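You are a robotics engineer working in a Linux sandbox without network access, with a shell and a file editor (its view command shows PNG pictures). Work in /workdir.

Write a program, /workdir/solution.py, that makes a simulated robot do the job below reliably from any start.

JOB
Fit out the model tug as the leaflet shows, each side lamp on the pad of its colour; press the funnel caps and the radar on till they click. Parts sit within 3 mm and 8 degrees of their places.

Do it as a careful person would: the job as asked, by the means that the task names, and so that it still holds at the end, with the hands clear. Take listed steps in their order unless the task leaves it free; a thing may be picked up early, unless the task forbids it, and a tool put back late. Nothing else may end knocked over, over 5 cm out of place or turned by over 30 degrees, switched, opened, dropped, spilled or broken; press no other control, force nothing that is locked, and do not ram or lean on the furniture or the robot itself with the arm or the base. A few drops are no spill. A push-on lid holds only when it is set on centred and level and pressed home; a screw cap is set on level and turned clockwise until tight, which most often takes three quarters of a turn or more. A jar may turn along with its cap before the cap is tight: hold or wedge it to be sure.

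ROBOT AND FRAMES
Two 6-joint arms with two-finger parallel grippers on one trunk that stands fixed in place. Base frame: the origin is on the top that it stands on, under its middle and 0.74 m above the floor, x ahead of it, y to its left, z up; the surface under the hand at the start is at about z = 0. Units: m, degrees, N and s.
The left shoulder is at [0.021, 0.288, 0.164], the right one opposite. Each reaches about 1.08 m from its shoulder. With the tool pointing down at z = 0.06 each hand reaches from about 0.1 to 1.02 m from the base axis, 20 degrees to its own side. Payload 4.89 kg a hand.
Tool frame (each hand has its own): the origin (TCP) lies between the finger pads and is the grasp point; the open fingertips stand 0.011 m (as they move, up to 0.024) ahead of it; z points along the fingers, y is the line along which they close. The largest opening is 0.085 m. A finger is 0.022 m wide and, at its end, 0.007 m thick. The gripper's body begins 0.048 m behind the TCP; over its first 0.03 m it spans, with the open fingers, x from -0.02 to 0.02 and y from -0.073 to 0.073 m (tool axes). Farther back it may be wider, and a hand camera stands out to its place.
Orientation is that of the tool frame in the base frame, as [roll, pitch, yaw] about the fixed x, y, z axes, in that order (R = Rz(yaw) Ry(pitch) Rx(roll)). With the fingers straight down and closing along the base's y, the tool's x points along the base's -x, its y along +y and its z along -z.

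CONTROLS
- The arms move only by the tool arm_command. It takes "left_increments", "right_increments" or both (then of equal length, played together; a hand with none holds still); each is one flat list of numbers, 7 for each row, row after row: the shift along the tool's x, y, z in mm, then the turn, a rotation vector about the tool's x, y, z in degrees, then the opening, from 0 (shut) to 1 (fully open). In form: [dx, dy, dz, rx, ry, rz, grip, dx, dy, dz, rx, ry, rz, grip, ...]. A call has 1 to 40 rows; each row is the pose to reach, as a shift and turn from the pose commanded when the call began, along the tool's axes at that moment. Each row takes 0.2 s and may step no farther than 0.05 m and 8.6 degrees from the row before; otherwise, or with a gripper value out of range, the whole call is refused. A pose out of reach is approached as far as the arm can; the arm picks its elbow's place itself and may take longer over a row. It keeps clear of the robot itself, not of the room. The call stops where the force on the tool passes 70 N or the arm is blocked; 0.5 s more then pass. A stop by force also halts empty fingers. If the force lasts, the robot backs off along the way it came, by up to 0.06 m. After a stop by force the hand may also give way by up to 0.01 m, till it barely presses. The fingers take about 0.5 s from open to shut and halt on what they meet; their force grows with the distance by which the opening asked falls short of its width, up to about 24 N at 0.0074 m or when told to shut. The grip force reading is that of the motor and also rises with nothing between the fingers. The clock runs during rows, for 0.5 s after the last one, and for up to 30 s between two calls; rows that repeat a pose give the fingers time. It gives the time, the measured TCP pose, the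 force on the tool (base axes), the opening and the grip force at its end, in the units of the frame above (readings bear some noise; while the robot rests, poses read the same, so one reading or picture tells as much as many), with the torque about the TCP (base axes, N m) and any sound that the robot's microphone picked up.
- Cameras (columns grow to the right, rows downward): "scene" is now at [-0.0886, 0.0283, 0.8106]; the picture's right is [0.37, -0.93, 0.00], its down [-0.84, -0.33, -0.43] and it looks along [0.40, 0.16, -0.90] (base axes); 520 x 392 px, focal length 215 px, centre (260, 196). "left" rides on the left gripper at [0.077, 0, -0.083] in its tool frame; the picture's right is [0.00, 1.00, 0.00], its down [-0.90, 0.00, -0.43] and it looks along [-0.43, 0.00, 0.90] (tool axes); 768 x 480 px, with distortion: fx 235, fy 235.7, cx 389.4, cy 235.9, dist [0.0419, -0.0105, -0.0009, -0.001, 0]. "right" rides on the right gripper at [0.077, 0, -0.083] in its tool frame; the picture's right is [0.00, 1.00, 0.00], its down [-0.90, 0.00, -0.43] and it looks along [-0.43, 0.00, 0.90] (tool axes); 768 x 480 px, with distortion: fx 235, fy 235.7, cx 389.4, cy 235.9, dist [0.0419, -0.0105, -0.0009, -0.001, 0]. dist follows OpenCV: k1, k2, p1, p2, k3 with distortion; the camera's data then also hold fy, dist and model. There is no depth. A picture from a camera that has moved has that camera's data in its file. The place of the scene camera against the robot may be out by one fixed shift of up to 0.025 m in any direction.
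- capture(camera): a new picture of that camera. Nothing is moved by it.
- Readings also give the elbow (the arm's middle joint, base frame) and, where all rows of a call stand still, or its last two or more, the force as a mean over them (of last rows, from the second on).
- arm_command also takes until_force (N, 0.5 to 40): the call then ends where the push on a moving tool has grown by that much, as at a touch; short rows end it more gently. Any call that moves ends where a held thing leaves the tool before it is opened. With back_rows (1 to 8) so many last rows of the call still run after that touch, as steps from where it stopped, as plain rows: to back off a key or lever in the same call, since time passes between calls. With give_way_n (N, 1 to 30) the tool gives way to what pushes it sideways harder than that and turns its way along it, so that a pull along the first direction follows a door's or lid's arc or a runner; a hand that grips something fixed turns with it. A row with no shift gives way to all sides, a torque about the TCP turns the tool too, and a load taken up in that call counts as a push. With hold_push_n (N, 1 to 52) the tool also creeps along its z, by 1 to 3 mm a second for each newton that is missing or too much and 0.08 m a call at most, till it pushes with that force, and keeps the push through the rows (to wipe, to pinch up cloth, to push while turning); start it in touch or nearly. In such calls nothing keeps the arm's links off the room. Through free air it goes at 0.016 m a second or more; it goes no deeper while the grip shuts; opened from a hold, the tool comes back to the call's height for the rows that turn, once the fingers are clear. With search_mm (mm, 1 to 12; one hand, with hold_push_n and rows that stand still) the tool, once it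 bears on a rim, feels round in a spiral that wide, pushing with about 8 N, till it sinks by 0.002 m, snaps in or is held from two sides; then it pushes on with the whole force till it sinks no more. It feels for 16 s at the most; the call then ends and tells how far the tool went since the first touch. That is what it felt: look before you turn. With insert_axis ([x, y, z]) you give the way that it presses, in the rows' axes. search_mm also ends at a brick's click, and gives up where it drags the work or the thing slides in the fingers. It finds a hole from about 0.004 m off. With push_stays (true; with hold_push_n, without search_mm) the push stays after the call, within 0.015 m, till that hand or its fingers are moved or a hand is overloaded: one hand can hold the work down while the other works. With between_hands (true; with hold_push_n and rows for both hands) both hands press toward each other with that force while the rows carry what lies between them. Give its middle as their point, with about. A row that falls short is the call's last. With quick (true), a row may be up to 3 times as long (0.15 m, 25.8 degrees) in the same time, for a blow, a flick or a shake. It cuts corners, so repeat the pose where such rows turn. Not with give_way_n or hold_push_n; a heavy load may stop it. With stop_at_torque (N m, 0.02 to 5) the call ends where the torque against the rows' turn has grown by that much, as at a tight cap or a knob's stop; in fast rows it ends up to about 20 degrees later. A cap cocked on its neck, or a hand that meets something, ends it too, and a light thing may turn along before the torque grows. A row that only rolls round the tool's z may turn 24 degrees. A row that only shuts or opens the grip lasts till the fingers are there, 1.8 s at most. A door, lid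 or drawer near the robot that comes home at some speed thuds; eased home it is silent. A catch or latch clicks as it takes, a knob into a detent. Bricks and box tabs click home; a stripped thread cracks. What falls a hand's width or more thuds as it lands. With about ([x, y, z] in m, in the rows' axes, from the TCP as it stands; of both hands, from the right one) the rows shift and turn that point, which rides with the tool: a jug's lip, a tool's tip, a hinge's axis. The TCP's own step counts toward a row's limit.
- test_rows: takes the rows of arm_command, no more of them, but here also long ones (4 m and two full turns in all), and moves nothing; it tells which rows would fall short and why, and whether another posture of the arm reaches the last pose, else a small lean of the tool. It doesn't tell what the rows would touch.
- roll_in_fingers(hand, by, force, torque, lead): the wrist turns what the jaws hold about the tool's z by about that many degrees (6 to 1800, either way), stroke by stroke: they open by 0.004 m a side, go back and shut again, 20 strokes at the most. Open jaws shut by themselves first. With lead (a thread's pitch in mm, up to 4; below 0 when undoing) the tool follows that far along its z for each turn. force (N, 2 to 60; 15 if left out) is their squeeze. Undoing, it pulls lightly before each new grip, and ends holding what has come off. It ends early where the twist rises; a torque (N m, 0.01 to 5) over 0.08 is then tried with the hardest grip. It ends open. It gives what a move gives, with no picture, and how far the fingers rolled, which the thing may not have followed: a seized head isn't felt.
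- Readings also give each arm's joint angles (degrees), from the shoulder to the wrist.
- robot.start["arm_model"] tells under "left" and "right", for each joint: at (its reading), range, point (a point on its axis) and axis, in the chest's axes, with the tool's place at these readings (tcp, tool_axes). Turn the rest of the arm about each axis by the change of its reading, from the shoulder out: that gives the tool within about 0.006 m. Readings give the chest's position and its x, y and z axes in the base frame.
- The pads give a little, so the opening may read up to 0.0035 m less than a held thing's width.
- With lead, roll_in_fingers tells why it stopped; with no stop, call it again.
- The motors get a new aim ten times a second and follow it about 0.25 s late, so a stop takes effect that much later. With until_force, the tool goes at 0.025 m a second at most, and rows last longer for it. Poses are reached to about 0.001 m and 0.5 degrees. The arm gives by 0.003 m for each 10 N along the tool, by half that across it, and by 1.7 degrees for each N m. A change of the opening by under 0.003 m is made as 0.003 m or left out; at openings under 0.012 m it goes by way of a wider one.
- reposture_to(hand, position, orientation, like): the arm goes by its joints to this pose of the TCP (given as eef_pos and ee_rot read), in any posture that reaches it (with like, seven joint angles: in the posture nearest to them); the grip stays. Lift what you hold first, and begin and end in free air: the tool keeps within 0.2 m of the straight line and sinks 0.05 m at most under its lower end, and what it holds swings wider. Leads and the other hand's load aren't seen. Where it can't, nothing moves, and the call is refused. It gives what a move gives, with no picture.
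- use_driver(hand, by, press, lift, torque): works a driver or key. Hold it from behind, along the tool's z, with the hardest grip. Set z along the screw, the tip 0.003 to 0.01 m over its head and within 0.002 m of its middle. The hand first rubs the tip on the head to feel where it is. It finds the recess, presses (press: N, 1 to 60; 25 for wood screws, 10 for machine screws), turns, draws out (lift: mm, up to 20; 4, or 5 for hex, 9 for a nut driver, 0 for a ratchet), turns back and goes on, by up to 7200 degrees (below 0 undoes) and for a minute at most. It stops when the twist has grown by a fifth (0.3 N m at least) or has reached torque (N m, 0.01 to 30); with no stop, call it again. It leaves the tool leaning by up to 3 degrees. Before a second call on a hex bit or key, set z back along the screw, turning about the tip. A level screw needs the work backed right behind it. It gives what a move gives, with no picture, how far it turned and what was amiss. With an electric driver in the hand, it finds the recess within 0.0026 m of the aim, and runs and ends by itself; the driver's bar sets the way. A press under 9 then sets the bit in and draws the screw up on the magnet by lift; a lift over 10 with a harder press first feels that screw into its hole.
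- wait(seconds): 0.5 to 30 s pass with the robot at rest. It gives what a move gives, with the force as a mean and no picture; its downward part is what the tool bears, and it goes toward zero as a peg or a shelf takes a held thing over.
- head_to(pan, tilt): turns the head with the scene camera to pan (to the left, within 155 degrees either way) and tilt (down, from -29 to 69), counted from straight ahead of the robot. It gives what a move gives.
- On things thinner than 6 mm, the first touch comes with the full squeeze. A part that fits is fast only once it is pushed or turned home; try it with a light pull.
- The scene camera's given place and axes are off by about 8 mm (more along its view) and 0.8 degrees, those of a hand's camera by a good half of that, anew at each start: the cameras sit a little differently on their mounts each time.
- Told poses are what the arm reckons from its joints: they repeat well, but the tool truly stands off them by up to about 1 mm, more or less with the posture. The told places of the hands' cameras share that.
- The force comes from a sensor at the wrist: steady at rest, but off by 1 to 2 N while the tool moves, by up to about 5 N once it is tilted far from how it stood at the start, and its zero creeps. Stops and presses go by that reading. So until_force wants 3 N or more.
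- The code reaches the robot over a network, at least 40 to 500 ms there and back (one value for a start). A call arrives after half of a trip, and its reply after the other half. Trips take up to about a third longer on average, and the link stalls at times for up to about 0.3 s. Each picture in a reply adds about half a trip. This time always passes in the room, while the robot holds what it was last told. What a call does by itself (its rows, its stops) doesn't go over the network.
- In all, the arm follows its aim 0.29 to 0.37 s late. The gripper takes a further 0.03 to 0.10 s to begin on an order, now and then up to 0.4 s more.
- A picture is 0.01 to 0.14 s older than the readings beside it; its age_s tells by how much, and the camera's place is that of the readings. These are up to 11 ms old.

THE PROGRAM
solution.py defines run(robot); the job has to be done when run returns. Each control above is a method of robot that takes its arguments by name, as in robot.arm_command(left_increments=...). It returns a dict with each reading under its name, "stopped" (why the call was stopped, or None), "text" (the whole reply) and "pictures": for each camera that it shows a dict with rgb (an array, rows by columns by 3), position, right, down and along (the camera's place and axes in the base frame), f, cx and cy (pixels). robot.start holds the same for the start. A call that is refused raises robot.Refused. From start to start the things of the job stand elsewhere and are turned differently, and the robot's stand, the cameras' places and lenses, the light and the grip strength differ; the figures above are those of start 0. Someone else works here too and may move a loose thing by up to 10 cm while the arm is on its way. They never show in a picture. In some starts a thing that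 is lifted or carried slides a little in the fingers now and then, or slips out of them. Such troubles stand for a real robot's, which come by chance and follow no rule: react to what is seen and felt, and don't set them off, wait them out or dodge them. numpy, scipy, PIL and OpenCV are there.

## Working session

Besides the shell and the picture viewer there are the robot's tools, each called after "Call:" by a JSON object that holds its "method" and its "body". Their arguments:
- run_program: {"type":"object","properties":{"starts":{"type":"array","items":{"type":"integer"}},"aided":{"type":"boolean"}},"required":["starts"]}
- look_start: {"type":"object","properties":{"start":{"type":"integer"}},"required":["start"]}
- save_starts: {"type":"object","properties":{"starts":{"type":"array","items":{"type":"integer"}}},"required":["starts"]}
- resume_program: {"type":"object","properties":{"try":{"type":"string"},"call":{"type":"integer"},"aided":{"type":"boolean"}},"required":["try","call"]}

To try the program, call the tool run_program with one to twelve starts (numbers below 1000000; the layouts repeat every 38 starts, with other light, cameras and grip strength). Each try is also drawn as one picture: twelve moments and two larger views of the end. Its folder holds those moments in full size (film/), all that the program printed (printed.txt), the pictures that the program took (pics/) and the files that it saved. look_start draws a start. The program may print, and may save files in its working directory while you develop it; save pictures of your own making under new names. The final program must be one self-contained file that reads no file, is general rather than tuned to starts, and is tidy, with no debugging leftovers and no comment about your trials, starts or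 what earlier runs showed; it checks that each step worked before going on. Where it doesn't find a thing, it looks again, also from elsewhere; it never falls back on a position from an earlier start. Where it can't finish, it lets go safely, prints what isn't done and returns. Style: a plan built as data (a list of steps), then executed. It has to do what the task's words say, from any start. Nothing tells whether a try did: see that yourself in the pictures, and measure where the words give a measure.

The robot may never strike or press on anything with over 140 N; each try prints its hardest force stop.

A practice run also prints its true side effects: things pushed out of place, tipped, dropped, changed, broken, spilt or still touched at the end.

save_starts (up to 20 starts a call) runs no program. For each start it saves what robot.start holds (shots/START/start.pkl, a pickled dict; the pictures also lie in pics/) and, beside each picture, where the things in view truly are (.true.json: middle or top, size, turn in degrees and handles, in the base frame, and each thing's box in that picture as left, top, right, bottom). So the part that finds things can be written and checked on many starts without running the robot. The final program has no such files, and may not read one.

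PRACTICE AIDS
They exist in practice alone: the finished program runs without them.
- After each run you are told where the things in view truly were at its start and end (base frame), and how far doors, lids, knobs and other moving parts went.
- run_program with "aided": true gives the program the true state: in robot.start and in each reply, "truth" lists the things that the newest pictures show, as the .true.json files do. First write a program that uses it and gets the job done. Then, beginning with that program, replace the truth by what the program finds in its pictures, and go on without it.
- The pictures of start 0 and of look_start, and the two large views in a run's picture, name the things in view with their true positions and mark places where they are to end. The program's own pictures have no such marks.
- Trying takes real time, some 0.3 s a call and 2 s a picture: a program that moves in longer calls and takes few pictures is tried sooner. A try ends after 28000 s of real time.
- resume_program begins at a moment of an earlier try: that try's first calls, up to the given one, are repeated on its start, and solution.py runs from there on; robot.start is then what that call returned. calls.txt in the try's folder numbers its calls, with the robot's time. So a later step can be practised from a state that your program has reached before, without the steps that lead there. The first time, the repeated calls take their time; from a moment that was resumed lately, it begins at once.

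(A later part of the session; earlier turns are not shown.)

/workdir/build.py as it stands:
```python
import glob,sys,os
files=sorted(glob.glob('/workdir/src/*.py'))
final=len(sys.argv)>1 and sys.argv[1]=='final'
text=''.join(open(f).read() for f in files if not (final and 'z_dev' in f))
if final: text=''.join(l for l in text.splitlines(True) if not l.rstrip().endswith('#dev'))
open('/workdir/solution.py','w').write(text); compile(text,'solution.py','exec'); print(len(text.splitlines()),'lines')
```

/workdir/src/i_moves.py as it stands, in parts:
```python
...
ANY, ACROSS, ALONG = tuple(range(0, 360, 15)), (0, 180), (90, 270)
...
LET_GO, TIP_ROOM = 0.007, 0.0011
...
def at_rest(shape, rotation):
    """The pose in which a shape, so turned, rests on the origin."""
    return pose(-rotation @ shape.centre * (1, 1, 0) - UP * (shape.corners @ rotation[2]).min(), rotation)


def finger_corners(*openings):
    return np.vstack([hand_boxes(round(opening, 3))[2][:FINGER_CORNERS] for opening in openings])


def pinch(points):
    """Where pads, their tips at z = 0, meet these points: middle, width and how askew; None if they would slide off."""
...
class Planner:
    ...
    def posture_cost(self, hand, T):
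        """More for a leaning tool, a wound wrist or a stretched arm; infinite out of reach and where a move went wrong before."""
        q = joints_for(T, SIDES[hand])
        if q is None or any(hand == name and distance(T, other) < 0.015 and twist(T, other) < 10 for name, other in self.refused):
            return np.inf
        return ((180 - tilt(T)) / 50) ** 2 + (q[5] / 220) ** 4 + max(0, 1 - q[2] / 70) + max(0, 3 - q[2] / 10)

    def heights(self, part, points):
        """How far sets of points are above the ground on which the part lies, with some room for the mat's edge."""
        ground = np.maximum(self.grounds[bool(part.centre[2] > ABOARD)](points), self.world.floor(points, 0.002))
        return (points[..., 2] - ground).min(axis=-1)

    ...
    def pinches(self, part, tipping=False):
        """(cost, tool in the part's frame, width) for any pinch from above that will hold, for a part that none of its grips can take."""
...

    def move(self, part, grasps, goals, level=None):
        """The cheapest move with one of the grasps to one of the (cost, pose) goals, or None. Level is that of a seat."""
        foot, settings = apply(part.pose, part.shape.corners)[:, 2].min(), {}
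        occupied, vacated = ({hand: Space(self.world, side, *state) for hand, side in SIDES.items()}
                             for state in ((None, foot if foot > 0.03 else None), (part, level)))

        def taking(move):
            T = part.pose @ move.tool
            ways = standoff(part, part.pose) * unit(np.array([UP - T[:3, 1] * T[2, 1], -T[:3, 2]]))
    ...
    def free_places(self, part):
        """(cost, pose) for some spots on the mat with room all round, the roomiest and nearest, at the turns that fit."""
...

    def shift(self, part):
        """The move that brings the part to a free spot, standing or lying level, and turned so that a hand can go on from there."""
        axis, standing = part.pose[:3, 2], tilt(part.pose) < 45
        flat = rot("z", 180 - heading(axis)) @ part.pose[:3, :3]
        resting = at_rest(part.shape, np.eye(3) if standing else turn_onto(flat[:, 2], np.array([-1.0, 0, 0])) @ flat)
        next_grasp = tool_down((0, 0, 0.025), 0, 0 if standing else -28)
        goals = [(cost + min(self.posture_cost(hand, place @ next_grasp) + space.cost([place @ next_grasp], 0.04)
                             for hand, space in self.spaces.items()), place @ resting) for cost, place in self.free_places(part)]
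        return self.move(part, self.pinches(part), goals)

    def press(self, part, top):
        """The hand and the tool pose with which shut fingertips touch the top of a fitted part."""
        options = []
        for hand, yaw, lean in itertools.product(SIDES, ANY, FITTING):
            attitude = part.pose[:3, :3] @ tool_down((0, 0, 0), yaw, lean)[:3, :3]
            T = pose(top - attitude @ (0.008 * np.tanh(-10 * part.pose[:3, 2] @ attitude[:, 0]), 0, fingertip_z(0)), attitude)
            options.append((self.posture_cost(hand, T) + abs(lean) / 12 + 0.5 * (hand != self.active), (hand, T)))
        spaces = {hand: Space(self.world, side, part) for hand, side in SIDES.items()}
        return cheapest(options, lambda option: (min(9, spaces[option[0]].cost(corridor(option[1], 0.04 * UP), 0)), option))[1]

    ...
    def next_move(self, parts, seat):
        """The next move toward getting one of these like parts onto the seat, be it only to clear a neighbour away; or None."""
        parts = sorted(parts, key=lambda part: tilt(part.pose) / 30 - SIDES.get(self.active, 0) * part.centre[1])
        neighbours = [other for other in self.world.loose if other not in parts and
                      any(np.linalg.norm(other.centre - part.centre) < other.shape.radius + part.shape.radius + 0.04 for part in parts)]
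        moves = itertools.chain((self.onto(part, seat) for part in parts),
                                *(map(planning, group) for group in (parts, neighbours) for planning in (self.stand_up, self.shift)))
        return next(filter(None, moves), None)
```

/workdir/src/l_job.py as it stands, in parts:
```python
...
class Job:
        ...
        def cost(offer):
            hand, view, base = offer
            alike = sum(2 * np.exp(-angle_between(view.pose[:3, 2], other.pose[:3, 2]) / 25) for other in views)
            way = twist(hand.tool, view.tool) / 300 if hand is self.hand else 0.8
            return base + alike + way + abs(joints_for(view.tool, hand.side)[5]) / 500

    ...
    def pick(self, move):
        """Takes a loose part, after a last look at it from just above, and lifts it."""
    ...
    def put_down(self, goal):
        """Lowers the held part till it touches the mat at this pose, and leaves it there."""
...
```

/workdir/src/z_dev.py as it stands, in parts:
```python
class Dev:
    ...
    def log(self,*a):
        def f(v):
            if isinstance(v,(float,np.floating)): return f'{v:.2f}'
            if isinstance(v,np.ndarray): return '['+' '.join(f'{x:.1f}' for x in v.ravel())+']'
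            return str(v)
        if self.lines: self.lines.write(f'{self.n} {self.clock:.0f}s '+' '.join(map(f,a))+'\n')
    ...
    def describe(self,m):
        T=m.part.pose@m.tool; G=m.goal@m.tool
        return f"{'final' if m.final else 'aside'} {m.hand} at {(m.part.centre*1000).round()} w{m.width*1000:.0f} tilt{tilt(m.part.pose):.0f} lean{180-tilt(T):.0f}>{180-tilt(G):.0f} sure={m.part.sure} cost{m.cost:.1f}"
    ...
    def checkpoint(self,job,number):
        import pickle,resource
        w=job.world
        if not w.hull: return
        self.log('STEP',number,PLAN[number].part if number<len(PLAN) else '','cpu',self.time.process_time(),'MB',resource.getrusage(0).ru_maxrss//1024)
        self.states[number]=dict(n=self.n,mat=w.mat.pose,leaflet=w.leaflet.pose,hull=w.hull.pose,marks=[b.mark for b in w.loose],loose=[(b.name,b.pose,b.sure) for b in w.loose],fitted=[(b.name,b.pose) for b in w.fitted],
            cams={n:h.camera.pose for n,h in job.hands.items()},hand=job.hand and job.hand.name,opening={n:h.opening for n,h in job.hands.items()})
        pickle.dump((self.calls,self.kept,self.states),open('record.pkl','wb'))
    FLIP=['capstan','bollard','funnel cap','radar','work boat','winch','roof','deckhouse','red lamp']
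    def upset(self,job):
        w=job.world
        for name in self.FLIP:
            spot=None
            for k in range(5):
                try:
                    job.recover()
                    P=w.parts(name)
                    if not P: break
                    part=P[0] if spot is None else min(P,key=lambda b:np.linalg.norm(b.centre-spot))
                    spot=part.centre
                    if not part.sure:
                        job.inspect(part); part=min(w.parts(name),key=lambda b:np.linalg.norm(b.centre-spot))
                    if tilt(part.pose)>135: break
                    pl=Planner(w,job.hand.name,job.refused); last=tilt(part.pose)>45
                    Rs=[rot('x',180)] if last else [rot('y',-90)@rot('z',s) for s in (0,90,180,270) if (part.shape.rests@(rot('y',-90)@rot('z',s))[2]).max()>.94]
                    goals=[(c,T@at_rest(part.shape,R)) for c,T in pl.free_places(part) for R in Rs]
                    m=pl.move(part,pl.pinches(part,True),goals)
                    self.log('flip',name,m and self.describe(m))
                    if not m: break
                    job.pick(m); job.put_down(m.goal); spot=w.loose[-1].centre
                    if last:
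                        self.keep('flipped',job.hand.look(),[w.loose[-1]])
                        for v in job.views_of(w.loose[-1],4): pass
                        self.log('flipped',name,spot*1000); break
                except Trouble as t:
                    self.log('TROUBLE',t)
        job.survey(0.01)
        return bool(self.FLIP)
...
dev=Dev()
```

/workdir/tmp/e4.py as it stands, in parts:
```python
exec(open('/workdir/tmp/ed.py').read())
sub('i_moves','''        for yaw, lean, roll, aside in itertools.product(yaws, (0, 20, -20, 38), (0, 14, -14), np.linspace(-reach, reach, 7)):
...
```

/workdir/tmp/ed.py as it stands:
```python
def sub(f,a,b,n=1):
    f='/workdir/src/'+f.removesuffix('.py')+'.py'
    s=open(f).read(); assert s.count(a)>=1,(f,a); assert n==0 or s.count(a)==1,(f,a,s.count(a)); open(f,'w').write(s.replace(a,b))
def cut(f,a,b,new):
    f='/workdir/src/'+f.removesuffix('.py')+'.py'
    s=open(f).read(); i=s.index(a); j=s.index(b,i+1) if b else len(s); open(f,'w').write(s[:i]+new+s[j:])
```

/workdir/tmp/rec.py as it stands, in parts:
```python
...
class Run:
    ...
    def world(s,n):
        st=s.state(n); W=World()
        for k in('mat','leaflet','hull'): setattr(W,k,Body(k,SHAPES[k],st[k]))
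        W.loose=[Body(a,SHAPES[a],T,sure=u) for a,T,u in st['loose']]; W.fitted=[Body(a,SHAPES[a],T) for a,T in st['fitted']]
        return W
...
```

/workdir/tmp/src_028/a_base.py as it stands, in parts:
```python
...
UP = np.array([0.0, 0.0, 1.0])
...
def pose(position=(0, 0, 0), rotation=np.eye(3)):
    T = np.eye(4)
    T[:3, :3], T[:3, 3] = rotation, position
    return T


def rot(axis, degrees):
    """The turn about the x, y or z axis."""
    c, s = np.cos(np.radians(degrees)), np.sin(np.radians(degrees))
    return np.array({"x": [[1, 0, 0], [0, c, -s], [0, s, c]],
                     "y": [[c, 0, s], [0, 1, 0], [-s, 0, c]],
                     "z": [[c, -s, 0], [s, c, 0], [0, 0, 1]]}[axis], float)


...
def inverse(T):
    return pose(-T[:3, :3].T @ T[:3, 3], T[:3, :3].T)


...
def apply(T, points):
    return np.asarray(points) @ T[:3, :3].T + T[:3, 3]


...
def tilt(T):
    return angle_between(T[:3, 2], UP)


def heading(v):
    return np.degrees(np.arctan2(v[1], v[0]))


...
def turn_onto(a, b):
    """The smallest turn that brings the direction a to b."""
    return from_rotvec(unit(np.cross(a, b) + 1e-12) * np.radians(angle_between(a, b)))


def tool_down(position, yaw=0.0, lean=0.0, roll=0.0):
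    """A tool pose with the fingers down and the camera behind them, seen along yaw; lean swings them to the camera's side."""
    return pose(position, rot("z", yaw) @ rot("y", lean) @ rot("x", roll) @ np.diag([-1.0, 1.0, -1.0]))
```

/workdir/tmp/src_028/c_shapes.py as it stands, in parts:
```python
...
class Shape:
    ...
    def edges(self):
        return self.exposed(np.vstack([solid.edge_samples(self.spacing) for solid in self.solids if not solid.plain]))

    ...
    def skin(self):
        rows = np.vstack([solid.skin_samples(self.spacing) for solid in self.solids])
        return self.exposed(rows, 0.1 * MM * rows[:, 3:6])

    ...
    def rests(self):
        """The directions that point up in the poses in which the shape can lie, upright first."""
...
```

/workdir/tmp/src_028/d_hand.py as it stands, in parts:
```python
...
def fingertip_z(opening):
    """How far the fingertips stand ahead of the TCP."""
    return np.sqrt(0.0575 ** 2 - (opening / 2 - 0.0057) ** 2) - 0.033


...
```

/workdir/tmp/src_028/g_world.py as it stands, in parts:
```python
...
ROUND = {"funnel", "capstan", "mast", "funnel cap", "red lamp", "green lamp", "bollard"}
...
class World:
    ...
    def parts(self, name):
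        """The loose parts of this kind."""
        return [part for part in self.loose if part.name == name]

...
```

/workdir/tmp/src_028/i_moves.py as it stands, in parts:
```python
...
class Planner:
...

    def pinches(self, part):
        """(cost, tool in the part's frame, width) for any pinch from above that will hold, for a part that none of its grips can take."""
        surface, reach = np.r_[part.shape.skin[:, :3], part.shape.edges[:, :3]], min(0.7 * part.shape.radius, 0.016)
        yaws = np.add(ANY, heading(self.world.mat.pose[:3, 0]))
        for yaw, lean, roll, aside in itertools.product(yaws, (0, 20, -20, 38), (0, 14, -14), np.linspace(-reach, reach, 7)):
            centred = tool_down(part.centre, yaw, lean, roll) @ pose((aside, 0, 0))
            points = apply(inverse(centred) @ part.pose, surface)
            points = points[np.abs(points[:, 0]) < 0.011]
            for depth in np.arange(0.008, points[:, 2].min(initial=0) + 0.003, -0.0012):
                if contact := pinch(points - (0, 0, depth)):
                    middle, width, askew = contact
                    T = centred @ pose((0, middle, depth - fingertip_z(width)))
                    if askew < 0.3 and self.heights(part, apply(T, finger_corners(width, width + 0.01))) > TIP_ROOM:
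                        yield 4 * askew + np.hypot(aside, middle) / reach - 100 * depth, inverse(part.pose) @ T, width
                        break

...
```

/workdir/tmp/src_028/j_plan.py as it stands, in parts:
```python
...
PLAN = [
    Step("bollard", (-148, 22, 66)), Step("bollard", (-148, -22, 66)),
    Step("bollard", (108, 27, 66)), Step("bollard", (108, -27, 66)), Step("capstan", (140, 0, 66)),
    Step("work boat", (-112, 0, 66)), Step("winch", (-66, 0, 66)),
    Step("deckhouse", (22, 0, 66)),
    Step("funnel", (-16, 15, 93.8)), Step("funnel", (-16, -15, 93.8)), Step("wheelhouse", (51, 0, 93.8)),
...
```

```bash
cd /workdir; export OMP_NUM_THREADS=1; cp tmp/src_028/i_moves.py src/i_moves.py; cat > tmp/e5.py <<'E'
exec(open('/workdir/tmp/ed.py').read())
cut('i_moves','    def pinches(self, part):','    def move(self, part','''    def pinches(self, part, attitudes, resting=None):
        """(cost, tool in the part's frame, width) for any pinch that will hold, with the tool in one of these attitudes.

        The fingers stay above the floor, also when the part has been turned to the resting pose."""
        surface, reach = np.r_[part.shape.skin[:, :3], part.shape.edges[:, :3]], min(0.7 * part.shape.radius, 0.016)
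        for attitude, aside in itertools.product(attitudes, np.linspace(-reach, reach, 7)):
            centred = pose(part.centre, attitude[:3, :3]) @ pose((aside, 0, 0))
            points = apply(inverse(centred) @ part.pose, surface)
            points = points[np.abs(points[:, 0]) < 0.011]
            for depth in np.arange(0.008, points[:, 2].min(initial=0) + 0.003, -0.0012):
                if contact := pinch(points - (0, 0, depth)):
                    middle, width, askew = contact
                    tool = inverse(part.pose) @ centred @ pose((0, middle, depth - fingertip_z(width)))
                    corners = apply(tool, finger_corners(width, width + 0.01))
                    later = np.inf if resting is None else apply(resting, corners)[:, 2].min()
                    if askew < 0.3 and min(self.heights(part, apply(part.pose, corners)), later) > TIP_ROOM:
                        yield 4 * askew + np.hypot(aside, middle) / reach - 100 * depth, tool, width
                        break

''')
cut('i_moves','    def shift(self, part):','    def press(self, part','''    def handy_places(self, part, lean):
        """Free places, with what it costs to take the part from there next with a tool that leans so."""
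        next_grasp = tool_down((0, 0, 0.025), 0, lean)
        return [(cost + min(self.posture_cost(hand, place @ next_grasp) + space.cost([place @ next_grasp], 0.04)
                            for hand, space in self.spaces.items()), place) for cost, place in self.free_places(part)]

    def tip_over(self, part):
        """The move that lays a part which stands on its head on one of its sides, from where it can be stood up."""
        if tilt(part.pose) < 135:
            return None
        places, moves = self.handy_places(part, -28), []
        for spin in range(0, 360, 45 if part.name in ROUND else 90):
            resting = at_rest(part.shape, rot("y", -90) @ rot("z", spin))
            if (part.shape.rests @ resting[2, :3]).max() > 0.94:
                attitudes = [part.pose @ inverse(resting) @ tool_down(UP, yaw, sign * lean)
                             for yaw, sign in ((0, 1), (180, -1)) for lean in range(27, 68, 8)]
                moves.append(self.move(part, self.pinches(part, attitudes, resting), [(cost, T @ resting) for cost, T in places]))
        return min(filter(None, moves), key=lambda move: move.cost, default=None)

    def shift(self, part):
        """The move that brings the part to a free spot, standing or lying level, and turned so that a hand can go on from there."""
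        level = np.array([[0, 0, 1], [-1, 0, 0], [0, 0, -1]])[round(tilt(part.pose) / 90)]
        flat = rot("z", 180 - heading(part.pose[:3, 2])) @ part.pose[:3, :3]
        resting = at_rest(part.shape, np.eye(3) if level[2] > 0 else turn_onto(flat[:, 2], level) @ flat)
        yaws = np.add(ANY, heading(self.world.mat.pose[:3, 0]))
        attitudes = [tool_down(UP, *angles) for angles in itertools.product(yaws, (0, 20, -20, 38), (0, 14, -14))]
        goals = [(cost, T @ resting) for cost, T in self.handy_places(part, 28 * level[0])]
        return self.move(part, self.pinches(part, attitudes), goals)

''')
sub('i_moves','''                                *(map(planning, group) for group in (parts, neighbours) for planning in (self.stand_up, self.shift)))''',
'''                                *(map(planning, group) for group in (parts, neighbours)
                                  for planning in (self.stand_up, self.tip_over, self.shift)))''')
cut('z_dev',"                    pl=Planner(w,job.hand.name,job.refused); last","                    self.log('flip'","                    last=tilt(part.pose)>45; m=self.flip(Planner(w,job.hand.name,job.refused),part)\n")
sub('z_dev','''    def upset(self,job):''','''    def flip(self,pl,part):
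        places,moves=pl.free_places(part),[]
        if tilt(part.pose)>45:
            resting=at_rest(part.shape,rot('x',180)); yaw=heading(resting[:3,:3]@part.pose[2,:3])+0
            if part.name not in ROUND: yaw=round(yaw/90)*90
            opts=[(resting,yaw)]
        else: opts=[(r,180) for r in (at_rest(part.shape,rot('y',-90)@rot('z',s)) for s in range(0,360,90)) if (part.shape.rests@r[2,:3]).max()>.94]
        for resting,y0 in opts:
            att=[part.pose@inverse(resting)@tool_down(UP,y0+yaw,sign*lean) for yaw,sign in ((0,1),(180,-1)) for lean in range(27,68,8)]
            moves.append(pl.move(part,pl.pinches(part,att,resting),[(c,T@resting) for c,T in places]))
        return min(filter(None,moves),key=lambda m:m.cost,default=None)
    def upset(self,job):''')
E
python3 tmp/e5.py; python3 build.py; cat > tmp/q5.py <<'E'
exec(open('/workdir/tmp/rec.py').read())
R=Run('027_start290/'); w=R.world(50)
for name in sys.argv[1:]:
    part=w.parts(name)[0]; old=part.pose; print(name)
    for k in range(3):
        t=time.time(); m=dev.flip(Planner(w,'left',[]),part); print('  flip',m and dev.describe(m),round(time.time()-t,1),flush=True)
        if not m: break
        part.pose=m.goal
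        if tilt(part.pose)>135: break
    if tilt(part.pose)<135: part.pose=Planner(w,'left',[]).free_places(part)[0][1]@at_rest(part.shape,rot('x',180))
    step=[s for s in PLAN if s.part==name][0]
    for k in range(4):
        t=time.time(); m=Planner(w,'left',[]).next_move([part],w.hull.pose@step.place); print('  next',m and dev.describe(m),round(time.time()-t,1),flush=True)
        if not m or m.final or m.part is not part: break
        part.pose=m.goal
    part.pose=old
E
nproc; (python3 tmp/q5.py capstan bollard "funnel cap" radar > tmp/o1.txt 2>&1 & python3 tmp/q5.py "work boat" winch roof deckhouse > tmp/o2.txt 2>&1 & python3 tmp/q5.py "red lamp" wheelhouse funnel searchlight mast > tmp/o3.txt 2>&1; wait); cat tmp/o[123].txt
```

```text
2215 lines
1
capstan
  flip aside right at [ 282. -279.   20.] w22 tilt0 lean55>35 sure=True cost1.6 13.6
  flip aside left at [ 335. -285.   19.] w18 tilt90 lean31>59 sure=True cost3.6 4.0
  next aside left at [ 295. -285.   20.] w18 tilt180 lean47>43 sure=True cost2.1 26.6
  next aside right at [ 395. -265.   19.] w22 tilt90 lean43>47 sure=True cost2.4 1.9
  next final left at [ 355. -285.   20.] w22 tilt0 lean0>0 sure=True cost0.0 0.3
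bollard
  flip aside right at [442. -51.  18.] w16 tilt0 lean47>43 sure=True cost1.9 11.5
  flip None 1.7
  next aside left at [395. -65.  18.] w13 tilt180 lean47>43 sure=True cost2.6 29.0
  next aside left at [395. -65.  16.] w20 tilt90 lean0>0 sure=True cost-0.2 7.4
  next aside right at [395. -65.  16.] w16 tilt90 lean28>62 sure=True cost4.3 1.6
  next final left at [ 375. -265.   18.] w16 tilt0 lean12>12 sure=True cost0.2 0.5
funnel cap
  flip aside left at [ 325. -430.   15.] w23 tilt1 lean38>51 sure=False cost1.6 11.4
  flip aside left at [ 375. -305.   19.] w23 tilt90 lean31>59 sure=False cost3.3 2.0
  next aside left at [ 415. -245.   16.] w23 tilt180 lean47>43 sure=False cost2.2 17.6
  next aside right at [ 375. -285.   19.] w23 tilt90 lean55>35 sure=False cost3.9 0.4
  next final left at [ 375. -285.   16.] w23 tilt0 lean0>0 sure=False cost0.0 0.1
radar
  flip None 0.3
  next aside right at [ 375. -105.   18.] w16 tilt180 lean31>59 sure=False cost4.1 2.8
  next aside left at [ 375. -265.   16.] w38 tilt90 lean35>55 sure=False cost2.4 0.8
  next final left at [ 375. -265.   18.] w38 tilt0 lean0>0 sure=False cost0.0 0.1
work boat
  flip aside left at [295. 174.  17.] w66 tilt0 lean31>59 sure=False cost2.5 6.5
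  flip None 0.7
  next aside right at [274. 215.  17.] w66 tilt180 lean39>51 sure=False cost3.9 4.8
  next aside right at [ 375. -265.   20.] w66 tilt90 lean35>55 sure=False cost5.7 1.4
  next final left at [ 375. -285.   17.] w24 tilt0 lean0>0 sure=False cost0.1 0.2
winch
  flip aside left at [455. 353.  22.] w28 tilt19 lean37>35 sure=False cost0.3 5.2
  flip None 1.1
  next aside left at [334. 295.  23.] w28 tilt180 lean47>43 sure=False cost2.1 17.9
  next aside left at [274. 255.  29.] w31 tilt90 lean0>0 sure=False cost-0.1 6.3
  next aside left at [314. 275.  29.] w31 tilt90 lean0>0 sure=False cost-0.2 6.0
  next aside right at [314. 275.  29.] w28 tilt90 lean43>47 sure=False cost2.9 0.3
roof
  flip aside left at [413.  94.  18.] w58 tilt0 lean31>59 sure=False cost1.2 22.7
  flip aside left at [395.  75.  39.] w58 tilt90 lean31>59 sure=False cost5.1 4.3
  next aside left at [395.  55.  18.] w58 tilt180 lean55>35 sure=False cost1.8 13.7
  next aside left at [395. 115.  39.] w58 tilt90 lean55>35 sure=False cost3.3 1.0
  next final left at [395.  96.  18.] w58 tilt0 lean0>0 sure=False cost0.0 0.2
deckhouse
  flip aside left at [192. 337.  25.] w58 tilt9 lean44>43 sure=False cost1.3 4.3
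  flip aside right at [294. 295.  67.] w58 tilt90 lean39>51 sure=False cost2.2 1.3
  next aside left at [294. 295.  26.] w58 tilt180 lean39>51 sure=False cost2.6 6.0
  next aside right at [ 375. -285.   67.] w58 tilt90 lean43>47 sure=False cost2.1 1.2
  next final left at [ 375. -285.   26.] w58 tilt0 lean0>0 sure=False cost0.0 0.3
red lamp
  flip aside left at [ 495. -303.   10.] w13 tilt0 lean39>51 sure=True cost2.0 6.6
  flip aside left at [ 375. -285.   14.] w13 tilt90 lean39>51 sure=True cost2.6 4.3
  next aside left at [ 375. -285.   18.] w13 tilt180 lean55>35 sure=True cost2.3 27.0
  next aside right at [ 375. -285.   14.] w13 tilt90 lean28>62 sure=True cost5.4 0.8
  next final left at [ 435. -345.   18.] w13 tilt0 lean12>12 sure=True cost0.2 0.3
wheelhouse
  flip aside left at [413. 225.  27.] w46 tilt0 lean47>43 sure=False cost0.8 26.0
  flip aside left at [374. 235.  32.] w46 tilt90 lean47>43 sure=False cost1.0 6.1
  next aside left at [374. 235.  27.] w46 tilt180 lean39>51 sure=False cost1.6 25.7
  next aside right at [334. 275.  32.] w46 tilt90 lean35>55 sure=False cost2.7 1.3
  next final left at [375. 215.  27.] w46 tilt0 lean0>0 sure=False cost0.0 0.2
funnel
  flip aside left at [ 239. -359.   32.] w22 tilt0 lean47>43 sure=True cost1.1 8.0
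  flip aside right at [ 375. -285.   19.] w22 tilt90 lean39>51 sure=True cost2.1 4.3
  next aside right at [ 375. -345.   32.] w22 tilt180 lean47>43 sure=True cost1.9 20.5
  next aside left at [ 375. -305.   19.] w22 tilt90 lean35>55 sure=True cost2.1 2.4
  next final left at [ 375. -285.   32.] w22 tilt0 lean0>0 sure=True cost0.0 0.2
searchlight
  flip aside left at [ 408. -447.   13.] w13 tilt0 lean39>51 sure=False cost2.2 6.7
  flip aside left at [ 375. -305.   15.] w14 tilt90 lean31>59 sure=False cost3.1 2.6
  next aside left at [ 415. -245.   21.] w14 tilt180 lean55>35 sure=False cost2.2 7.9
  next aside left at [ 375. -265.   15.] w14 tilt90 lean28>62 sure=False cost8.0 0.3
  next final left at [ 415. -225.   21.] w14 tilt0 lean0>0 sure=False cost0.2 0.1
mast
  flip aside left at [447.  -7.  39.] w11 tilt0 lean39>51 sure=True cost1.3 10.9
  flip None 1.8
  next aside left at [395.  -5.  39.] w11 tilt180 lean47>43 sure=True cost1.7 20.6
  next aside left at [395.  -5.  17.] w18 tilt90 lean43>47 sure=True cost4.1 0.8
  next final left at [395.  -5.  39.] w17 tilt0 lean0>0 sure=True cost0.0 0.2
```

```bash
cd /workdir; export OMP_NUM_THREADS=1; cat > tmp/e6.py <<'E'
exec(open('/workdir/tmp/ed.py').read())
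sub('z_dev',"for lean in range(27,68,8)]","for lean in range(21,74,4)]")
sub('z_dev',"moves.append(pl.move(part,pl.pinches(part,att,resting),[(c,T@resting) for c,T in places]))","moves.append(pl.move(part,pl.pinches(part,att,resting),[(c,T@resting) for c,T in places]))\n        if not any(moves): return pl.shift(part)")
sub('z_dev',"job.pick(m); job.put_down(m.goal); spot=w.loose[-1].centre\n                    if last:","job.pick(m); job.put_down(m.goal); spot=w.loose[-1].centre\n                    if tilt(m.goal)>135:")
sub('z_dev',"FLIP=['capstan','bollard','funnel cap','radar','work boat','winch','roof','deckhouse','red lamp']","FLIP=['capstan','funnel cap','radar','bollard','roof','winch','work boat','deckhouse']")
E
python3 tmp/e6.py; python3 build.py
```

```text
2216 lines
```

Call:
{"method": "run_program", "body": {"starts": [290,309]}}

```text
start 290: the program ran to its end; ended at 1351 s after 630 calls; force stops 0; side effects: none; picture: runs/029_start290/film.png
truly, at the start (base frame, m): tug hull middle [0.265, -0.045, 0.046], turned -90.0 degrees; deckhouse middle [0.192, 0.337, 0.026], turned -64.0 degrees; wheelhouse middle [0.413, 0.225, 0.027], turned 74.0 degrees; funnel middle [0.05, -0.103, 0.024], turned 31.0 degrees; funnel middle [0.238, -0.359, 0.032], turned 104.0 degrees; wheelhouse roof middle [0.413, 0.094, 0.019], turned 114.0 degrees; mast middle [0.447, -0.007, 0.039], turned -48.0 degrees; searchlight middle [0.408, -0.447, 0.013], turned 55.0 degrees; red side lamp middle [0.495, -0.303, 0.01], turned -4.0 degrees; green side lamp middle [0.434, -0.128, 0.018], turned -157.0 degrees; towing winch middle [0.455, 0.353, 0.022], turned 176.0 degrees; work boat middle [0.295, 0.174, 0.017], turned -137.0 degrees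; capstan middle [0.281, -0.279, 0.021], turned 140.0 degrees; bollard middle [0.506, -0.406, 0.01], turned 58.0 degrees; bollard middle [0.505, -0.355, 0.01], turned -90.0 degrees; bollard middle [0.395, -0.186, 0.018], turned 6.0 degrees
truly, at the end (base frame, m): tug hull middle [0.265, -0.045, 0.046], turned -90.0 degrees; deckhouse middle [0.314, 0.295, 0.027], turned -180.0 degrees; wheelhouse middle [0.413, 0.225, 0.027], turned 74.0 degrees; funnel middle [0.05, -0.103, 0.024], turned 31.0 degrees; funnel middle [0.238, -0.359, 0.032], turned 104.0 degrees; wheelhouse roof middle [0.394, 0.115, 0.019], turned -90.0 degrees; mast middle [0.447, -0.007, 0.039], turned -48.0 degrees; searchlight middle [0.408, -0.447, 0.013], turned 55.0 degrees; towing winch middle [0.237, 0.216, 0.024], turned -59.0 degrees; work boat middle [0.395, -0.345, 0.017], turned -89.0 degrees; capstan middle [0.395, -0.265, 0.021], turned 150.0 degrees; bollard middle [0.506, -0.406, 0.01], turned 58.0 degrees; bollard middle [0.505, -0.355, 0.01], turned -90.0 degrees; bollard middle [0.395, -0.186, 0.018], turned 6.0 degrees; bollard middle [0.374, -0.024, 0.015], turned 8.0 degrees; funnel cap middle [0.317, -0.306, 0.016], turned 100.0 degrees

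start 309: the program ran to its end; ended at 1260 s after 579 calls; force stops 0; side effects: none; picture: runs/029_start309/film.png
truly, at the start (base frame, m): tug hull middle [0.265, 0.055, 0.046], turned -90.0 degrees; deckhouse middle [0.314, 0.333, 0.027], turned -86.0 degrees; wheelhouse middle [0.459, 0.264, 0.027], turned 13.0 degrees; funnel middle [0.211, -0.153, 0.032], turned 107.0 degrees; funnel middle [0.3, -0.378, 0.011], turned 0.0 degrees; wheelhouse roof middle [0.432, 0.338, 0.019], turned 179.0 degrees; mast middle [0.345, 0.067, 0.039], turned -115.0 degrees; searchlight middle [0.339, -0.346, 0.013], turned -65.0 degrees; red side lamp middle [0.465, -0.124, 0.018], turned -21.0 degrees; green side lamp middle [0.506, -0.246, 0.01], turned -30.0 degrees; towing winch middle [0.487, 0.458, 0.02], turned -145.0 degrees; work boat middle [0.378, 0.193, 0.017], turned -29.0 degrees; capstan middle [0.436, -0.33, 0.021], turned 105.0 degrees; bollard middle [0.37, -0.297, 0.018], turned -1.0 degrees; bollard middle [0.439, -0.04, 0.018], turned 16.0 degrees; bollard middle [0.494, -0.304, 0.007], turned -89.0 degrees
truly, at the end (base frame, m): tug hull middle [0.265, 0.055, 0.046], turned -90.0 degrees; deckhouse middle [0.275, 0.316, 0.027], turned 0.0 degrees; wheelhouse middle [0.459, 0.264, 0.027], turned 13.0 degrees; funnel middle [0.211, -0.153, 0.032], turned 107.0 degrees; funnel middle [0.3, -0.378, 0.011], turned 0.0 degrees; wheelhouse roof middle [0.395, 0.116, 0.019], turned -180.0 degrees; mast middle [0.345, 0.067, 0.039], turned -115.0 degrees; searchlight middle [0.339, -0.346, 0.013], turned -65.0 degrees; towing winch middle [0.394, 0.335, 0.024], turned 30.0 degrees; work boat middle [0.255, -0.205, 0.017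], turned -31.0 degrees; capstan middle [0.375, -0.125, 0.021], turned 70.0 degrees; bollard middle [0.395, -0.284, 0.018], turned 79.0 degrees; bollard middle [0.439, -0.04, 0.018], turned 16.0 degrees; bollard middle [0.494, -0.304, 0.007], turned -89.0 degrees; bollard middle [0.296, -0.147, 0.018], turned 157.0 degrees; funnel cap middle [0.355, -0.206, 0.016], turned -4.0 degrees
```

```bash
cd /workdir && ls && ls src && wc -l src/* && cat build.py && ls runs | tail -20
```

```text
build.py
data
lib0.py
pics
runs
shots
solution.py
src
start0
tmp
a_base.py
b_kin.py
c_paints.py
c_shapes.py
d_hand.py
d_parts.py
e_vision.py
f_search.py
g_world.py
h_space.py
i_moves.py
j_plan.py
k_hand.py
l_job.py
z_dev.py
   110 src/a_base.py
    61 src/b_kin.py
    51 src/c_paints.py
   139 src/c_shapes.py
    33 src/d_hand.py
    76 src/d_parts.py
   233 src/e_vision.py
    94 src/f_search.py
   348 src/g_world.py
   142 src/h_space.py
   287 src/i_moves.py
    30 src/j_plan.py
    80 src/k_hand.py
   433 src/l_job.py
    99 src/z_dev.py
  2216 total
import glob,sys,os
files=sorted(glob.glob('/workdir/src/*.py'))
final=len(sys.argv)>1 and sys.argv[1]=='final'
text=''.join(open(f).read() for f in files if not (final and 'z_dev' in f))
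if final: text=''.join(l for l in text.splitlines(True) if not l.rstrip().endswith('#dev'))
open('/workdir/solution.py','w').write(text); compile(text,'solution.py','exec'); print(len(text.splitlines()),'lines')
027_start296
027_start297
027_start298
027_start299
027_start300
027_start301
028_start302
028_start303
028_start304
028_start305
028_start306
028_start307
028_start308
028_start309
028_start310
028_start311
028_start312
028_start313
029_start290
029_start309
```

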